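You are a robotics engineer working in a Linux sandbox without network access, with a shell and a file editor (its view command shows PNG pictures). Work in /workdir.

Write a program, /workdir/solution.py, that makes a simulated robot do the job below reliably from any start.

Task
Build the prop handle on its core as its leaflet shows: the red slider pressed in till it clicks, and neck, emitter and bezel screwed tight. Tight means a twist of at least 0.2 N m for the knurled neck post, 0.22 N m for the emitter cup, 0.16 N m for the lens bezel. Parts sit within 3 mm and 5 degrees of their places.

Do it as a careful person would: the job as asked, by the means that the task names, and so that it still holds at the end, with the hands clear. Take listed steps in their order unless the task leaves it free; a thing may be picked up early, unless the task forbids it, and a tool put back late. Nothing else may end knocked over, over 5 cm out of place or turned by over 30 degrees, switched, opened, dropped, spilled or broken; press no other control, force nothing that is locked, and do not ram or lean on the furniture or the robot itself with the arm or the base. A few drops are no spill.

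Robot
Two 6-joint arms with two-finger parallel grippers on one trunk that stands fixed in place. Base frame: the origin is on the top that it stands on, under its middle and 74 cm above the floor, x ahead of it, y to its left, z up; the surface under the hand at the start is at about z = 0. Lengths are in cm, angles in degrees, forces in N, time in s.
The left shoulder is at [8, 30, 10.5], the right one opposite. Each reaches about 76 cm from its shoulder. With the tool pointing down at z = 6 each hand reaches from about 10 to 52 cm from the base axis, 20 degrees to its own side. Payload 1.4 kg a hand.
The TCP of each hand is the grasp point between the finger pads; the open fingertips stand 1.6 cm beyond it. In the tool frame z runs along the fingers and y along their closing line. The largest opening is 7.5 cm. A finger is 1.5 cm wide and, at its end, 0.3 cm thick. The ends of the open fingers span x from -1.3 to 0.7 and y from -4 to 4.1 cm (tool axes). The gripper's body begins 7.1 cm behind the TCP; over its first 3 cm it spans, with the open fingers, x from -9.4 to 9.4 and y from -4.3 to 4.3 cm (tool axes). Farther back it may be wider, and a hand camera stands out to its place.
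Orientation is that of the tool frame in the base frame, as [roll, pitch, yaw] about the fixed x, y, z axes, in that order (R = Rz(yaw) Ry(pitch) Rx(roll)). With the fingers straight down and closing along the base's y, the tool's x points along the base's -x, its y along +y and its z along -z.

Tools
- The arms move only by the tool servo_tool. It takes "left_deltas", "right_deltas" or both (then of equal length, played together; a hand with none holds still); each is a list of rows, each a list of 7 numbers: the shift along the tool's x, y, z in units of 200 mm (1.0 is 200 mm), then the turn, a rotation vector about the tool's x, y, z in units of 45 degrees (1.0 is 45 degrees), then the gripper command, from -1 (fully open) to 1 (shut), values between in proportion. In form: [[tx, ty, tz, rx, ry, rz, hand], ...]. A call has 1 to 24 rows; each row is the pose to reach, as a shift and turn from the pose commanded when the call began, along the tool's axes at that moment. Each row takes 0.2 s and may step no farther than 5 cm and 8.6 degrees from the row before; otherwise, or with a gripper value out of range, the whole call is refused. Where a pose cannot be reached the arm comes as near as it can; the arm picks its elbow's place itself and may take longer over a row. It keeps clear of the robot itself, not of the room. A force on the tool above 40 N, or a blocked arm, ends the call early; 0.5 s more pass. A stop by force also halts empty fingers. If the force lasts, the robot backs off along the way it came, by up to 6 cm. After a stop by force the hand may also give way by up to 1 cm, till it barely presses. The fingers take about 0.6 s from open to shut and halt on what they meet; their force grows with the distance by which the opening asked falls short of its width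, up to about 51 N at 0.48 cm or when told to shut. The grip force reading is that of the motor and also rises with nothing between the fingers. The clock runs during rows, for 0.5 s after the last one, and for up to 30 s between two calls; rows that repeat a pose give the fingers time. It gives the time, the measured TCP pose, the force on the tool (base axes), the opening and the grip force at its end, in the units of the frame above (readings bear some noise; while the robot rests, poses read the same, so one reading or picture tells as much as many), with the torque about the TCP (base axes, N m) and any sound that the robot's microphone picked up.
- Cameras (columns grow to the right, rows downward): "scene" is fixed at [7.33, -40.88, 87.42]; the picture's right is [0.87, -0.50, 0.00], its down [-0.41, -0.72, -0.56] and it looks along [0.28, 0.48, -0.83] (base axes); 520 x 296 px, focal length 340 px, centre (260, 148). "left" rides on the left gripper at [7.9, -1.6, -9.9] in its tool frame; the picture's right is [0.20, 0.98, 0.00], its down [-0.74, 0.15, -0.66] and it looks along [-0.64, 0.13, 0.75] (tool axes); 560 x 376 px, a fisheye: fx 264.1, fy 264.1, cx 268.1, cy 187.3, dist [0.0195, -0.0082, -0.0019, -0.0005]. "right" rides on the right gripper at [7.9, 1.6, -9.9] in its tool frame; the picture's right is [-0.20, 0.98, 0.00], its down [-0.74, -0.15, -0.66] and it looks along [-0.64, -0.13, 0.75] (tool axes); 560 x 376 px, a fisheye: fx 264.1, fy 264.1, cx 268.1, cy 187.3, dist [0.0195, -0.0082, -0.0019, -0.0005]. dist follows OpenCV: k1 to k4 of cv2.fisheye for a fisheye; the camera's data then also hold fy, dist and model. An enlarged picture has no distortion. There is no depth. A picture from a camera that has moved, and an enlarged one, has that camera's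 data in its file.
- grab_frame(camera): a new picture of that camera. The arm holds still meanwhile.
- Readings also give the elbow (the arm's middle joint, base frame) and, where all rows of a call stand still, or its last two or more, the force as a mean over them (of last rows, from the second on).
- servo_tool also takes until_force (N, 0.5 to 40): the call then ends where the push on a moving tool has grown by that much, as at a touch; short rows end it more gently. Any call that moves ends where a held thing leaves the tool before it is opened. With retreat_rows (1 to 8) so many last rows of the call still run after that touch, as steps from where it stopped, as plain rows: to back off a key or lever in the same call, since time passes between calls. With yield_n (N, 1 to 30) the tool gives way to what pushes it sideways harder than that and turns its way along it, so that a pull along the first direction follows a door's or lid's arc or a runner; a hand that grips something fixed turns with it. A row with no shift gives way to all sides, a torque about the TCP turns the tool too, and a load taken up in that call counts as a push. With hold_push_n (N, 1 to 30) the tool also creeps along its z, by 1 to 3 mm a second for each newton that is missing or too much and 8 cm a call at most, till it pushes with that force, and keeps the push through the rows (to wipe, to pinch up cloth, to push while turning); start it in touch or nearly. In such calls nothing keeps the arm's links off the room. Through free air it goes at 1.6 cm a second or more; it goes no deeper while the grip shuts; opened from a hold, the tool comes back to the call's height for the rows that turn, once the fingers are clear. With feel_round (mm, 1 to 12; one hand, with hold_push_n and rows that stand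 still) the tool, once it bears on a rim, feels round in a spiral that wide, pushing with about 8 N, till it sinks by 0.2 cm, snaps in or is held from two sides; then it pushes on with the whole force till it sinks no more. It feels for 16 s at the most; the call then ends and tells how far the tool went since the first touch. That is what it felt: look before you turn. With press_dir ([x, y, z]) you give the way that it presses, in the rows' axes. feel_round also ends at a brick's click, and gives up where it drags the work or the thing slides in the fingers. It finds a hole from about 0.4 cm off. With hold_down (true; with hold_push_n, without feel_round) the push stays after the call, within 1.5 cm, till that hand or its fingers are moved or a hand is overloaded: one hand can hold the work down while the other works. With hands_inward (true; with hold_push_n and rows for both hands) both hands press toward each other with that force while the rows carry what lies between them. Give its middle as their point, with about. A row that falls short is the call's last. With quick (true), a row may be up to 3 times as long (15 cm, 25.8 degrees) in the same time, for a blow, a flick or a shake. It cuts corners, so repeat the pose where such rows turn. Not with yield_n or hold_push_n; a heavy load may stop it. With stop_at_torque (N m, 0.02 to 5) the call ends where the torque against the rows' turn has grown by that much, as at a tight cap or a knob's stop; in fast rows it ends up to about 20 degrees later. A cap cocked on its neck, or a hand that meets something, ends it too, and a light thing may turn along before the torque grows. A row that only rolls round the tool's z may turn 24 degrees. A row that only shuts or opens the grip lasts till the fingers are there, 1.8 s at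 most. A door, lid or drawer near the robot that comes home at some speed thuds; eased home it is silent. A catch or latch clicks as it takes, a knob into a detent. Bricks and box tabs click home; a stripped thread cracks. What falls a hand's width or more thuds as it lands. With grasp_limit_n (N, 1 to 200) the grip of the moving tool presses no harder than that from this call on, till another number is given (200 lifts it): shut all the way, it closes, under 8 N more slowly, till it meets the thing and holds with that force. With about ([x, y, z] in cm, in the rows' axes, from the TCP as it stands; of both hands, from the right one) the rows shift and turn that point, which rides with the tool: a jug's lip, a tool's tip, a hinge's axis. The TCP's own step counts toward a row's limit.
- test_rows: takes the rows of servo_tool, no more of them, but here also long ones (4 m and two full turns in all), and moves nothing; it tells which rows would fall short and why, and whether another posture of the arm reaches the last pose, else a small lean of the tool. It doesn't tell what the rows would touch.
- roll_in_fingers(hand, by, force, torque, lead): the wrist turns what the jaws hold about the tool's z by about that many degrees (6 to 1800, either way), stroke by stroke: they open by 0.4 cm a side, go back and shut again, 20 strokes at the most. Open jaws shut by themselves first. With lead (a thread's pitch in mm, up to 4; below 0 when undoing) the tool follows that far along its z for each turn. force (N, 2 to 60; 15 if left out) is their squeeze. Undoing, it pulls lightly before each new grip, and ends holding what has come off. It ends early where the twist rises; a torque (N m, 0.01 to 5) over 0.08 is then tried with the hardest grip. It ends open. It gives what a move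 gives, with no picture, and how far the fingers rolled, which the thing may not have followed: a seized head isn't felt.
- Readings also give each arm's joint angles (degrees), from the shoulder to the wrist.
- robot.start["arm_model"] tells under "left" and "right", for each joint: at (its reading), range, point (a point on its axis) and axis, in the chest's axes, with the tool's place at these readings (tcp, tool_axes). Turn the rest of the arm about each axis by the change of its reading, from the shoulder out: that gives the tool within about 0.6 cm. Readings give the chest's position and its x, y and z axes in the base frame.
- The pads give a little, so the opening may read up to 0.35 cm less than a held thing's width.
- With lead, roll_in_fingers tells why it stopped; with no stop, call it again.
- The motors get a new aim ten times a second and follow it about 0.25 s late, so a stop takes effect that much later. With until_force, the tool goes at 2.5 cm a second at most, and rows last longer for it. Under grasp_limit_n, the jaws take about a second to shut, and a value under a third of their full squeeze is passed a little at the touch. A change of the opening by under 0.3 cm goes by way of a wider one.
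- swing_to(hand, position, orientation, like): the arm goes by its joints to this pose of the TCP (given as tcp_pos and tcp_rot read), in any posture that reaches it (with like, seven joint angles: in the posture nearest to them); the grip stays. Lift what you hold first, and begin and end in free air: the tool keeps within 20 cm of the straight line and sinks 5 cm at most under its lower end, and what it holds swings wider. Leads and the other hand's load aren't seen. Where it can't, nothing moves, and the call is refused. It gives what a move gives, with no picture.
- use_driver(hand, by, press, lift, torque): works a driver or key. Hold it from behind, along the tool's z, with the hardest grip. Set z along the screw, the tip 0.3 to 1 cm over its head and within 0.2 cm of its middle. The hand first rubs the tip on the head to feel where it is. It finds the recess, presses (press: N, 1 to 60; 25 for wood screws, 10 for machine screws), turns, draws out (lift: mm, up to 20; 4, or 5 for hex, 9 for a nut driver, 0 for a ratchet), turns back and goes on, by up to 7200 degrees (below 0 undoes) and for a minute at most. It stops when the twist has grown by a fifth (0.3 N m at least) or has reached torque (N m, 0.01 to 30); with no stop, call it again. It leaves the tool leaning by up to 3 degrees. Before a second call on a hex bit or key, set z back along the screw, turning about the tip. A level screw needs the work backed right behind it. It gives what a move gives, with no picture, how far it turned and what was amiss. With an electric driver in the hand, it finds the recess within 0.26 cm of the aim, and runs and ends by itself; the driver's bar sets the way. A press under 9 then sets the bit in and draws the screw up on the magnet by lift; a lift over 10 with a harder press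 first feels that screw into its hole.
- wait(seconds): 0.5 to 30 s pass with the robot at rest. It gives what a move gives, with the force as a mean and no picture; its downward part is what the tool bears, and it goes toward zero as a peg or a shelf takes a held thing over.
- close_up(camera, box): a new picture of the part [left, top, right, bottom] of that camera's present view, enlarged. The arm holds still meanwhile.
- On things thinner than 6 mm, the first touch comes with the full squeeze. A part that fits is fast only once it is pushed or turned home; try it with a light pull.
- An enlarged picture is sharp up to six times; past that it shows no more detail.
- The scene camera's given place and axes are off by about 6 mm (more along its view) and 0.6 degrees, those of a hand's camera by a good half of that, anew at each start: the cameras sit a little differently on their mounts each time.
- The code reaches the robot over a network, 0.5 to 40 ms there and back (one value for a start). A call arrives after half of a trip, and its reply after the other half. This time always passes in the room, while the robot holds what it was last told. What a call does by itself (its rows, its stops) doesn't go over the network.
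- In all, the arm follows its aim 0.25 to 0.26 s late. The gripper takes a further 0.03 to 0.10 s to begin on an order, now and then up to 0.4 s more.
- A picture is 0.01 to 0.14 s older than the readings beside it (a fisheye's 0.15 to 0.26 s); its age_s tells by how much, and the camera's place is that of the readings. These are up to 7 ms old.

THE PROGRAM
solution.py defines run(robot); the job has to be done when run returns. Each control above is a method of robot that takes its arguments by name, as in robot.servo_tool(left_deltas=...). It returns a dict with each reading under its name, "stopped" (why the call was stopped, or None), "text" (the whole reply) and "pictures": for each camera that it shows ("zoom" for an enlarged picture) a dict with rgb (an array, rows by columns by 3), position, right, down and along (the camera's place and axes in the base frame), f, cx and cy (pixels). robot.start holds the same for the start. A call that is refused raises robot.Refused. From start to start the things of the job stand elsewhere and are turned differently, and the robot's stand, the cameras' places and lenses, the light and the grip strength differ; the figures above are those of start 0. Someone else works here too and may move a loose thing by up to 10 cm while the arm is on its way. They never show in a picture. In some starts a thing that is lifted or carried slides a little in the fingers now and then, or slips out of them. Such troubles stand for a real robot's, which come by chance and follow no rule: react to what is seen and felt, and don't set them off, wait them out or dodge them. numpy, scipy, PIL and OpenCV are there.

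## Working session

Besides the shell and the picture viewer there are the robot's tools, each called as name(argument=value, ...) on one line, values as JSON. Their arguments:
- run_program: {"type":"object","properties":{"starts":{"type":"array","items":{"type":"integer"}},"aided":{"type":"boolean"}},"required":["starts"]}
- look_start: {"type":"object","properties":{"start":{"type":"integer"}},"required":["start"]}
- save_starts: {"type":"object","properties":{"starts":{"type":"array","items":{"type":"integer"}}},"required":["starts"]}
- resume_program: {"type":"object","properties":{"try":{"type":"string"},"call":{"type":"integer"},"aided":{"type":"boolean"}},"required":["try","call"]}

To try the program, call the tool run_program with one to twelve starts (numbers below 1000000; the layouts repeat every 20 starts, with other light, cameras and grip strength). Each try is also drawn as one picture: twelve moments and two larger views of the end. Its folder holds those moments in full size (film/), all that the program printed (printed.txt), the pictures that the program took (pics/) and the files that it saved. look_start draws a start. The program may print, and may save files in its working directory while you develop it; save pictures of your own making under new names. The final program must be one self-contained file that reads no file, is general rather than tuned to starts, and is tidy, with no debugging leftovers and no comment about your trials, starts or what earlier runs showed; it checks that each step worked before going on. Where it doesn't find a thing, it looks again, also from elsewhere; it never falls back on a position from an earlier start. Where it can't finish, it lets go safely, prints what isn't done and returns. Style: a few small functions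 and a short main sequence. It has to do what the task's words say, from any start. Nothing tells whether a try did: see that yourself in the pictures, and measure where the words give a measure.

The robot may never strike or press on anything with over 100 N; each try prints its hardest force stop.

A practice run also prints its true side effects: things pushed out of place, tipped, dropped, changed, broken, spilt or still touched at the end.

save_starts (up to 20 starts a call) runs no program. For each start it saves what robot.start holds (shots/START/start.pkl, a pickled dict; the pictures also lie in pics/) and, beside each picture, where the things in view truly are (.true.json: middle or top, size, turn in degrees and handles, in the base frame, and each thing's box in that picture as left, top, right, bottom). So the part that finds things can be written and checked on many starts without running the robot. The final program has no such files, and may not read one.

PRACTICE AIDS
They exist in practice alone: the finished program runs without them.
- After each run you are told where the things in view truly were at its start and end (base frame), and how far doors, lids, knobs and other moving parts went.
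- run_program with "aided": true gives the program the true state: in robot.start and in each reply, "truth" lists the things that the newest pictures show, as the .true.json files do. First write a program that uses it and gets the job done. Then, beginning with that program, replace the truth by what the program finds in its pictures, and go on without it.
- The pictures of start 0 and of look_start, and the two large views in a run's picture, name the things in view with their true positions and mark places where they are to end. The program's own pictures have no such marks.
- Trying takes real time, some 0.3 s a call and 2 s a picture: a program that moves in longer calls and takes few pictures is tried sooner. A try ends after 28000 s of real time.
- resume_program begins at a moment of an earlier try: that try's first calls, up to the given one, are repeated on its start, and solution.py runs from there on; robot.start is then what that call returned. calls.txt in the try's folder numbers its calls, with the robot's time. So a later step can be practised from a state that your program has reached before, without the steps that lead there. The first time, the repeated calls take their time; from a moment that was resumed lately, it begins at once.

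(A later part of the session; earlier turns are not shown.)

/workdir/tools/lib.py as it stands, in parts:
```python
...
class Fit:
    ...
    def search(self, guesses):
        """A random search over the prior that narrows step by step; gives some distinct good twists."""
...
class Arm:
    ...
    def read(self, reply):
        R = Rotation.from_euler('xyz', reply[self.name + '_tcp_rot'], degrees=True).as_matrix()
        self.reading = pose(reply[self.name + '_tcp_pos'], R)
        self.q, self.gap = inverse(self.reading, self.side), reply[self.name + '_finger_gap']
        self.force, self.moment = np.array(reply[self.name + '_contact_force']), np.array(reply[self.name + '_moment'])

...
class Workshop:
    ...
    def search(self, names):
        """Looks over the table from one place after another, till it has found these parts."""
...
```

```bash
cd /workdir && cat exp/e9.py; cat tools/dbg.py; cat tools/build.sh; cat tools/kk.py | head -40; cat tools/off.py; cat tools/plan.py; cat tools/strange.py
```

```text
def run(robot):
    robot=Spy(robot); w=Workshop(robot); w.kit=w.find_kit(); core=w.kit.stack[0]
    wrap(Arm,'press',lambda a,r,b,dt,T,f:(TRACE('PRESS',f,(a.T@a.load.T)[:3,3]-(T@a.load.T)[:3,3],a.force,a.clicked),things(w,w.other(a),core.p+16*UP,('slider','housing'))))
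    wrap(Workshop,'tighten',lambda w,r,b,dt,a,*k:TRACE('TIGHT',r,k[-1]))
    done=[]
    try:
        for a in w.arms: w.calibrate(a)
        try: w.search(['lamp','lens','bezel'])
        except Trouble as e: say('TROUBLE',e)
        for i,(name,z) in enumerate(LEAFLET):
            TAG[0]=name; dump(w,i); n=sum(p.name==name for p in w.kit.parts)
            for attempt in range(3):
                try:
                    if sum(p.name==name for p in w.kit.parts)<max(n,1): w.search([name])
                    w.mount(name,z); break
                except Trouble as e:
                    say('TROUBLE',name,e)
                    if len(w.kit.stack)==i+2: break
                    for a in w.arms:
                        if a.load and a.gap<.3: a.load=None; a.grip(5); w.park(a)
                    if attempt==2 or any(a.load for a in w.arms): raise
            done.append(name)
            if i>=11: things(w,w.other(w.arms[0]) if w.arms[1].watching else w.arms[0],core.p+(z-6)*UP,('belt','housing',name),14)
        for a in w.arms: w.park(a)
    except Trouble as e: say('END',e)
    except Exception:
        import traceback; say(traceback.format_exc()[-600:])
    say('done',len(done)); save()
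    r=robot.grab_frame(camera='scene')

# ======== development hooks
import pickle, time, os
np.set_printoptions(precision=2,suppress=True,linewidth=200)
LOG=[]; NFIT=[0]; TAG=['']; NCALL=[0]
def draw(view,bodies,blockers=(),col=(255,0,255),im=None,scale=1):
    if im is None: im=cv2.resize(view.rgb,None,fx=scale,fy=scale,interpolation=cv2.INTER_CUBIC)
    for u in outline(view,bodies,blockers,5/scale)[1]: cv2.circle(im,tuple(np.round(((u+.5)*scale-.5)*16).astype(int)),10,col,-1,shift=4)
    return im
def slim(v):
    w=copy.copy(v); w.rgb=cv2.imencode('.png',v.rgb)[1]; w.tones=w.gradients=None; return w.__dict__
def bslim(bs): return [(b.name,b.T.copy()) for b in bs if hasattr(b,'name')]
_init=Fit.__init__
def _fit(self,views,bodies,origin,C,blockers=(),*a,**k):
    t=time.process_time(); _init(self,views,bodies,origin,C,blockers,*a,**k)
    if OFFLINE: return
    os.makedirs('fits',exist_ok=True); n=NFIT[0]; NFIT[0]+=1
    ims=[draw(v,self.moved(self.x),blockers) for v in views]; h=max(i.shape[0] for i in ims)
    im=np.hstack([np.pad(i if i.shape[0]==296 else i[::-1,::-1],((0,h-i.shape[0]),(0,0),(0,0))) for i in ims])[...,::-1].copy()
    name=bodies[0].name if len(bodies)==1 else f'{len(bodies)} bodies'
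    cv2.putText(im,f'{n} c{NCALL[0]} {TAG[0]} {name} s={self.score:.2f}',(3,14),0,.5,(0,255,255),1); cv2.imwrite(f'fits/{n:03d}.jpg',im)
    pickle.dump(dict(views=[slim(v) for v in views],bodies=bslim(bodies),origin=origin,C=C,blockers=bslim(blockers),x=self.x,score=self.score),open(f'fits/{n:03d}.pkl','wb'))
    TRACE(f'fit {n} {name} s={self.score:.2f} x={self.x[:3]} {np.degrees(self.x[3:])} cpu {time.process_time()-t:.1f}')
Fit.__init__=_fit
OFFLINE=False
def TRACE(*a):
    with open('trace.txt','a') as f: print(f'[{NCALL[0]}]',*a,file=f)
def say(*a): print(*a); TRACE(*a)
class Spy:
    def __init__(s,robot): s.robot=robot; s.start=robot.start; s.Refused=robot.Refused; s.last=robot.start; s.truth={}
    def __getattr__(s,k):
        f=getattr(s.robot,k)
        def g(**kw):
            NCALL[0]+=1; r=f(**kw)
            if r.get('truth'): s.truth=r['truth']
            if 'time' in r and 'left_tcp_pos' in r:
                s.last=r; n='left' if 'left_deltas' in kw or kw.get('hand')=='left' else 'right'
                extra=[l for l in r['text'].split('\n') if not l.startswith(('left_','right_','time','chest')) and 'joints allow' not in l]
                TRACE(k,n[0],len(kw.get(n+'_deltas',())),{a:b for a,b in kw.items() if 'deltas' not in a} or '','t',r['time'],'p',r[n+'_tcp_pos'],'F',r[n+'_contact_force'],'M',r[n+'_moment'],'gap',r[n+'_finger_gap'],r[n+'_finger_force'],'|',r['stopped'] or '',' '.join(extra)[:400])
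            return r
        return g
def save(): pickle.dump(LOG,open('log.pkl','wb'))
import base64,zlib
def truth(robot,name,near):
    ts=robot.truth; ts=ts['things'] if isinstance(ts,dict) and 'things' in ts else ts
    ts=[t for t in ts if name.split()[0] in t['name'] and not (name=='lens' and 'bezel' in t['name'])]
    if ts: t=min(ts,key=lambda t:np.linalg.norm(np.array(t['centre'])-near)); return (t['centre'],t['yaw'],t['tilt'])
def wrap(cls,name,after=None,before=None):
    f=getattr(cls,name)
    def g(self,*a,**k):
        b=before(self,*a,**k) if before else None
        t=time.process_time(); r=f(self,*a,**k)
        if after: after(self,r,b,time.process_time()-t,*a,**k)
        return r
    setattr(cls,name,g)
def _meas(w,r,b,dt,arm,point,doubt):
    P=arm.T@arm.load.T; x=twist_between(b,P); tr=truth(w.robot,arm.load.name,point)
    TRACE('MEASURE',arm.load.name,'seen',r,'change',x[:3],np.degrees(x[3:]),'at',P[:3,3]-w.kit.stack[0].p,'tilt',round(angle(P[:3,2],UP),1),tr or '')
wrap(Workshop,'measure',_meas,lambda w,arm,*a:arm.T@arm.load.T)
wrap(Workshop,'choose',lambda w,r,b,dt,part,*a:TRACE('CHOOSE',part.name,r[0].name,'heading',round(heading_of(part.T@r[1])),'lean',round(180-angle(r[1][:3,2],UP)),'cpu',round(dt,1)))
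wrap(Workshop,'travel',lambda w,r,b,dt,arm,goal,**k:TRACE('TRAVEL',arm.name,goal[:3,3],round(heading_of(goal)),'cpu',round(dt,1)))
wrap(Workshop,'lead_down',lambda w,r,b,dt,arm,seat,*a:TRACE('DOWN',arm.load.name,(arm.T@arm.load.T)[:3,3]-seat[:3,3],a))
wrap(Workshop,'check_seat',lambda w,r,b,dt,arm,part:TRACE('SEAT',part.name,round(r,1),truth(w.robot,part.name,part.p) or ''))
def things(w,eye,point,keys,r=7):
    eye.look(point,r); ts=w.robot.truth; ts=ts['things'] if isinstance(ts,dict) and 'things' in ts else ts
    TRACE('TRUTH',[(t['name'],t['centre'],t['yaw'],t['tilt']) for t in ts if any(k in t['name'] for k in keys)])
_rec=recognise
def recognise(view,name,spot,kit,blockers):
    global OFFLINE
    was,OFFLINE=OFFLINE,True; t=time.process_time(); p=_rec(view,name,spot,kit,blockers); OFFLINE=was
    if not was:
        os.makedirs('rec',exist_ok=True); pickle.dump(dict(view=slim(view),name=name,spot=spot,K=kit.board.p[:2],parts=bslim(kit.parts),stack=bslim(kit.stack)),open(f'rec/{NCALL[0]:04d}.pkl','wb'))
        cv2.imwrite(f'rec/{NCALL[0]:04d}.jpg',draw(view,[p] if p else [body('peg',spot-2*UP)],blockers)[::-1,::-1,::-1])
        TRACE('RECOGNISE',name,spot,p and (p.middle,round(angle(p.T[:3,2],UP))),'cpu',round(time.process_time()-t,1))
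    return p
wrap(Arm,'servo',lambda a,r,b,dt,commands,**k:LOG.append(dict(n=NCALL[0],side=a.side,cmd=inverse(commands[-1],a.side),q=a.q,F=a.force,M=a.moment,stopped=r['stopped'],opt=k,T=a.T,gap=a.gap)))
def dump(w,extra=None):
    B=lambda bs:[(b.name,b.T) for b in bs]
    d=dict(K=w.kit.board.p[:2],parts=B(w.kit.parts),stack=B(w.kit.stack),n=NCALL[0],extra=extra,kit={k:v for k,v in w.kit.__dict__.items() if k not in('parts','stack','holder','board','fittings','room')},arms=[])
    for a in w.arms:
        e={k:v for k,v in a.__dict__.items() if k not in('robot','fisheye','model','load')}
        e['fish']={k:v for k,v in a.fisheye.__dict__.items() if k not in('rgb','tones','gradients')}; e['model']=a.model.__dict__; e['load']=a.load and (a.load.name,a.load.T); d['arms'].append(e)
    os.makedirs('ck',exist_ok=True); pickle.dump(d,open(f'ck/{NCALL[0]:04d}_{extra}.pkl','wb'))
def undump(robot,ds):
    d=min(ds,key=lambda d:sum(np.linalg.norm(e['reading'][:3,3]-robot.start[e['name']+'_tcp_pos']) for e in d['arms']))
    w=Workshop.__new__(Workshop); w.robot=robot; w.kit=Kit(d['K']); B=lambda l:[Body(n,SHAPES[n],T) for n,T in l]
    w.kit.parts,w.kit.stack=B(d['parts']),B(d['stack']); w.kit.__dict__.update(d['kit']); NCALL[0]=d['n']; w.arms=[]
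    for e in d['arms']:
        a=Arm.__new__(Arm); a.heard=''; a.__dict__.update(e); a.robot=robot; a.fisheye=View.__new__(View); a.fisheye.__dict__.update(e['fish'])
        a.model=Calibration.__new__(Calibration); a.model.__dict__.update(e['model']); a.load=e['load'] and B([e['load']])[0]; w.arms.append(a)
    return w
#!/bin/bash
# usage: build.sh [experiment.py]
cd /workdir; cat src/*.py tools/dbg.py > tools/lib.py; cat tools/lib.py $1 > solution.py; python3 -m py_compile solution.py
KK={0: (34.3, 4.0), 1: (34.3, 9.0), 2: (29.3, -6.0), 3: (29.3, 4.0), 4: (34.3, 4.0), 5: (34.3, 4.0), 6: (29.3, -1.0), 7: (34.3, 4.0), 8: (29.3, -1.0), 9: (34.3, -1.0), 10: (34.3, 4.0), 11: (34.3, 4.0), 12: (34.3, 9.0), 13: (34.3, 14.0), 14: (34.3, 4.0), 15: (34.3, 4.0), 16: (34.3, -1.0), 17: (34.3, 4.0), 18: (34.3, 9.0), 19: (34.3, -1.0)}
import sys,glob; sys.path.insert(0,'/workdir/tools')
import lib; from lib import *; lib.OFFLINE=True
def fat(d):
    v=View.__new__(View); v.__dict__.update(d); v.rgb=cv2.imdecode(d['rgb'],1); v.tones=np.sqrt(v.rgb.astype(np.float32)/255+.02); v.gradients=v.slopes(v.tones,.8 if v.dist is not None else 1.2); return v
def load(d): return pickle.load(open(f'/workdir/runs/{d}/log.pkl','rb'))
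def sheet(ims,out='/workdir/v/a.png',cols=3,size=None):
    h=max(i.shape[0] for i in ims); w=max(i.shape[1] for i in ims); rows=(len(ims)+cols-1)//cols; M=np.zeros((rows*h,cols*w,3),np.uint8)
    for k,im in enumerate(ims): M[k//cols*h:k//cols*h+im.shape[0],k%cols*w:k%cols*w+im.shape[1]]=im
    if size: M=cv2.resize(M,None,fx=size/M.shape[1],fy=size/M.shape[1],interpolation=cv2.INTER_AREA)
    cv2.imwrite(out,M[...,::-1])
def flip(im): return im[::-1,::-1].copy()
def bright(im,g=.6): return (255*(im/255.)**g).astype(np.uint8)
import sys; sys.path.insert(0,'tools')
from off import *
from kk import KK
class R: pass
for s in (0,1,2,3,6,9,13):
    r=R(); r.start=pickle.load(open(f'shots/{s}/start.pkl','rb'))
    w=Workshop.__new__(Workshop); w.kit=Kit(np.array(KK[s])); w.arms=[Arm(r,'left'),Arm(r,'right')]; core=w.kit.stack[0]; z=3.62; out=[]; lib.TRACE=lambda *a:None; t=time.time()
    for name in ['belt ring','collar']+['leather ring','brass spacer']*3+['leather ring','housing','slider','copper ring','neck','small fin','medium fin','large fin','cup']:
        part=next(p for p in w.kit.parts if p.name==name); seat=raised(core.T,z); top=max(b.p[2]+b.height for b in w.kit.stack)
        if name=='slider': seat=pose((-2.45,0,-2))@seat; top=z
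        try:
            arm,g,o=w.choose(part,seat,top-seat[2,3]); d=seat@pose(R=rot(2,np.median(o)))
            out.append(f'{name[:4]} {arm.name[0]} {heading_of(part.T@g):.0f}/{180-angle(g[:3,2],UP):.0f}>{heading_of(d@g):.0f}[{len(o)}]')
        except Trouble as e: out.append(name+' FAIL')
        w.kit.parts.remove(part); w.kit.stack.append(part.at(seat)); z+={'slider':0,'neck':1.8}.get(name,part.height)
    print(s,round(time.time()-t,1),'; '.join(out))
import sys; sys.path.insert(0,'/workdir/tools')
from off import *; from kk import KK
import re,json,collections
TRU={}
for s in range(40):
    for f in glob.glob(f'/workdir/shots/{s}/pics/*.true.json'):
        tj=json.load(open(f)); ts=tj['things'] if isinstance(tj,dict) else tj
        for t in ts:
            for k,n in (('lamp mod','lamp'),('green lens','lens')):
                if k in t['name']: TRU.setdefault(s%20,{})[n]=t['centre']
hit=collections.Counter(); tot=collections.Counter(); false=collections.Counter(); nv=0
for s in (20,23,24,25,26,27,28,32,35):
    t=open(f'/workdir/runs/028_start{s}/trace.txt').read().split('CHOOSE')[0]
    ns=[int(m.group(2)) for m in re.finditer(r'\[(\d+)\] fit (\d+) \d+ bodies',t) if int(m.group(1))>34][:4]
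    K=pickle.load(open(sorted(glob.glob(f'/workdir/runs/028_start{s}/ck/*'))[0],'rb'))['K']
    for n in ns:
        d=pickle.load(open(f'/workdir/runs/028_start{s}/fits/{n:03d}.pkl','rb')); v=fat(d['views'][0]); v.T=inv(twist(d['x'],d['origin']))@v.T
        bl=[Body('finger',finger(sg),T) for sg,(nm,T) in zip((-1,1),d['blockers'])]
        class Rb: pass
        r=Rb(); r.start=pickle.load(open(f'/workdir/shots/{s}/start.pkl','rb')); o=Arm(r,'left' if v.eye[1]<0 else 'right'); bl.append(Spheres(o.spheres(pose((26,32*o.side,17),leaning(0,30)),7.5)+[0,0,0,1.5]))
        kit=Kit(K); P={k:np.array(p)+np.r_[K-KK[s%20],0] for k,p in TRU[s%20].items()}
        names=sorted({nm for nm,_ in LEAFLET}); nv+=1
        for nm,spot in strangers(v,kit,bl,names):
            if all(np.linalg.norm((spot-p)[:2])>4.5 for p in P.values()) or nm in P and np.linalg.norm((spot-P[nm])[:2])>4.5: false[nm]+=1
        kit.parts=[]; kit.parts=[p for i,p in enumerate(Kit(K).parts) if i%3!=n%3]; gone=[(p.name,p.middle) for i,p in enumerate(Kit(K).parts) if i%3==n%3]+list(P.items())
        st=strangers(v,kit,bl,names)
        for nm,p in gone:
            g=p-(v.eye-p)/(v.eye-p)[2]*(p[2]-1.3)
            if np.linalg.norm(g-v.eye)<42 and unhidden(v,np.array([p+d for d in [(0,0,1),(1,0,1),(-1,0,1),(0,1,1),(0,-1,1)]]),bl+kit.parts+kit.stack).all():
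                tot[nm]+=1; hit[nm]+=any(k==nm and np.linalg.norm((q-g)[:2])<2.5 for k,q in st)
print(nv,'views'); print({k:f'{hit[k]}/{tot[k]} f{false[k]}' for k in names})
```

```bash
cd /workdir && grep -l -i "left the tool\|leaves the tool\|slipped" runs/*/trace.txt | head -20; for f in $(grep -l -i "left the tool" runs/*/trace.txt); do echo == $f; n=$(grep -n -i "left the tool" $f | head -1 | cut -d: -f1); sed -n "$((n-4)),$((n))p" $f | cut -c1-230; grep CHOOSE $f | awk -v n=0 '{print $3}' | tr '\n' ' '; echo; done
```

```text
runs/027_start22/trace.txt
runs/028_start24/trace.txt
runs/028_start35/trace.txt
== runs/027_start22/trace.txt
[223] servo_tool l 2  t 369.9 p [20.91, 20.34, 2.72] F [0.5, 0.3, 1.0] M [-0.01, 0.0, 0.04] gap 5.03 0.1 |  
[224] servo_tool l 1 {'grasp_limit_n': 200} t 371.3 p [20.94, 20.38, 2.7] F [0.0, -0.6, 0.3] M [-0.03, 0.01, 0.03] gap 3.33 52.7 |  
[225] servo_tool l 3  t 372.6 p [20.87, 20.42, 4.41] F [0.1, 0.5, -1.2] M [-0.02, 0.01, -0.03] gap 3.33 53.6 |  
[226] servo_tool l 2  t 373.5 p [20.93, 20.44, 8.43] F [0.6, 1.0, -1.9] M [-0.05, -0.07, 0.0] gap 3.33 53.0 |  
[227] servo_tool l 24  t 377.1 p [24.62, 9.75, 16.26] F [0.5, -1.4, 0.8] M [0.02, -0.01, -0.02] gap 0.01 38.1 | stopped in row 13 (left hand): the held thing left the tool; the commanded pose is now the measured one stopped in row
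belt collar leather brass leather brass 
== runs/028_start24/trace.txt
[353] servo_tool l 2  t 609.8 p [41.67, 22.73, 3.27] F [-1.1, 0.3, -0.8] M [0.0, 0.01, 0.01] gap 4.91 0.0 |  
[354] servo_tool l 1 {'grasp_limit_n': 200} t 610.7 p [41.71, 22.84, 3.33] F [-0.1, -0.6, 0.7] M [0.03, 0.02, 0.0] gap 3.22 57.7 |  
[355] servo_tool l 4  t 612.0 p [41.78, 22.85, 5.18] F [0.2, -0.3, -0.8] M [0.02, 0.0, 0.01] gap 3.22 57.9 |  
[356] servo_tool l 2  t 612.9 p [41.56, 22.87, 9.07] F [0.1, 0.0, -0.6] M [-0.02, -0.03, -0.01] gap 3.22 57.9 |  
[357] servo_tool l 18  t 615.5 p [40.28, 13.49, 17.19] F [1.1, -0.7, 0.2] M [0.0, 0.01, -0.01] gap 0.0 43.9 | stopped in row 10 (left hand): the held thing left the tool; the commanded pose is now the measured one heard: thud stop
belt collar leather brass leather brass leather brass leather leather housing slider copper neck small medium large cup 
== runs/028_start35/trace.txt
[241] servo_tool l 2  t 460.1 p [33.72, 22.78, 3.51] F [-0.3, -0.6, 0.7] M [0.0, 0.02, 0.02] gap 4.92 0.1 |  
[242] servo_tool l 1 {'grasp_limit_n': 200} t 461.0 p [33.74, 22.73, 3.5] F [-0.3, 0.1, -1.1] M [-0.01, -0.01, 0.04] gap 3.23 60.0 |  
[243] servo_tool l 3  t 462.1 p [33.68, 22.77, 5.24] F [0.3, -0.1, -0.6] M [-0.03, 0.01, 0.02] gap 3.23 60.2 |  
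[244] servo_tool l 3  t 463.2 p [33.64, 22.89, 9.22] F [-1.5, -0.9, -0.6] M [-0.03, -0.05, 0.01] gap 3.23 59.8 |  
[245] servo_tool l 24  t 465.6 p [35.55, 19.07, 15.28] F [1.2, -0.5, 0.2] M [-0.04, 0.05, 0.05] gap 0.01 42.9 | stopped in row 8 (left hand): the held thing left the tool; the commanded pose is now the measured one stopped in row 
belt collar leather brass leather brass leather 
```

```bash
cd /workdir && grep -h "fit [0-9]* [a-z]" runs/028_start2[0345]/trace.txt runs/028_start3[25]/trace.txt | head -0; python3 - <<'E'
import re,glob,collections,numpy as np
S=collections.defaultdict(list); C=collections.defaultdict(list)
for f in glob.glob('runs/028_start*/trace.txt'):
    L=open(f).read().split('\n')
    for i,l in enumerate(L):
        if 'CHOOSE' in l:
            n=l.split()[2]
            for m in L[i:i+25]:
                g=re.search(r'fit \d+ ([a-z][a-z ]*) s=([\d.]+)',m)
                if g: S[n].append(float(g.group(2))); break
        if ' SEAT ' in l:
            g=re.search(r'fit \d+ ([a-z][a-z ]*) s=([\d.]+) x=\[(.*?)\]',L[i-1])
            if g: C[g.group(1)].append((float(g.group(2)),float(g.group(3).split()[2])))
for k,v in S.items(): print('sighted',k,len(v),np.percentile(v,[0,50]).round(2))
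for k,v in C.items(): v=np.array(v); print('seat',k,len(v),np.percentile(v[:,0],[0,50]).round(2),np.percentile(v[:,1],[0,50,100]).round(2))
E
grep -h "would meet" runs/028_*/trace.txt | cut -c1-420 | head -3
```

```text
sighted belt 12 [0.67 0.69]
sighted collar 12 [0.55 0.62]
sighted leather 48 [0.62 0.68]
sighted brass 35 [0.72 0.77]
sighted housing 11 [0.65 0.7 ]
sighted slider 11 [0.54 0.58]
sighted copper 11 [0.72 0.78]
sighted neck 10 [0.66 0.74]
sighted small 10 [0.62 0.66]
sighted medium 9 [0.66 0.68]
sighted large 9 [0.64 0.69]
sighted cup 8 [0.43 0.48]
seat belt ring 12 [0.7  0.81] [-0.06 -0.02  0.02]
seat collar 11 [0.59 0.65] [-0.12 -0.01  0.05]
seat leather ring 46 [0.35 0.57] [-0.13  0.02  0.09]
seat brass spacer 35 [0.63 0.69] [-0.04 -0.01  0.08]
seat housing 11 [0.64 0.69] [-0.07 -0.05  0.03]
seat slider 11 [0.42 0.51] [-0.11 -0.04  0.02]
seat copper ring 10 [0.65 0.69] [-0.02  0.    0.03]
seat neck 10 [0.58 0.66] [-0.09  0.01  0.08]
seat small fin 9 [0.61 0.65] [-0.04 -0.02  0.  ]
seat medium fin 9 [0.62 0.65] [-0.04 -0.03 -0.01]
seat large fin 9 [0.62 0.65] [-0.04 -0.03  0.05]
[373] servo_tool l 4  t 714.8 p [20.94, -27.57, 6.61] F [-0.3, 0.0, -0.1] M [0.0, -0.01, 0.03] gap 4.85 0.0 |  left hand out of reach, approached as far as the arm can: row 3 (row 3: the arm would meet the other arm; short by 1.1 cm and 0.0 degrees)
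[374] servo_tool l 7 {'until_force': 8} t 715.5 p [20.94, -27.57, 6.61] F [0.0, -0.4, 0.5] M [0.0, -0.02, -0.03] gap 4.85 0.0 |  left hand out of reach, approached as far as the arm can: row 1 (row 1: the arm would meet the other arm; short by 0.4 cm and 0.0 degrees)
[580] servo_tool r 4 {'until_force': 8} t 988.8 p [20.96, -12.03, 4.04] F [-0.1, -0.2, 1.1] M [0.0, 0.01, -0.02] gap 4.56 0.1 |  right hand out of reach, approached as far as the arm can: row 4 (row 4: the arm would meet the robot's body; short by 0.4 cm and 0.0 degrees)
```

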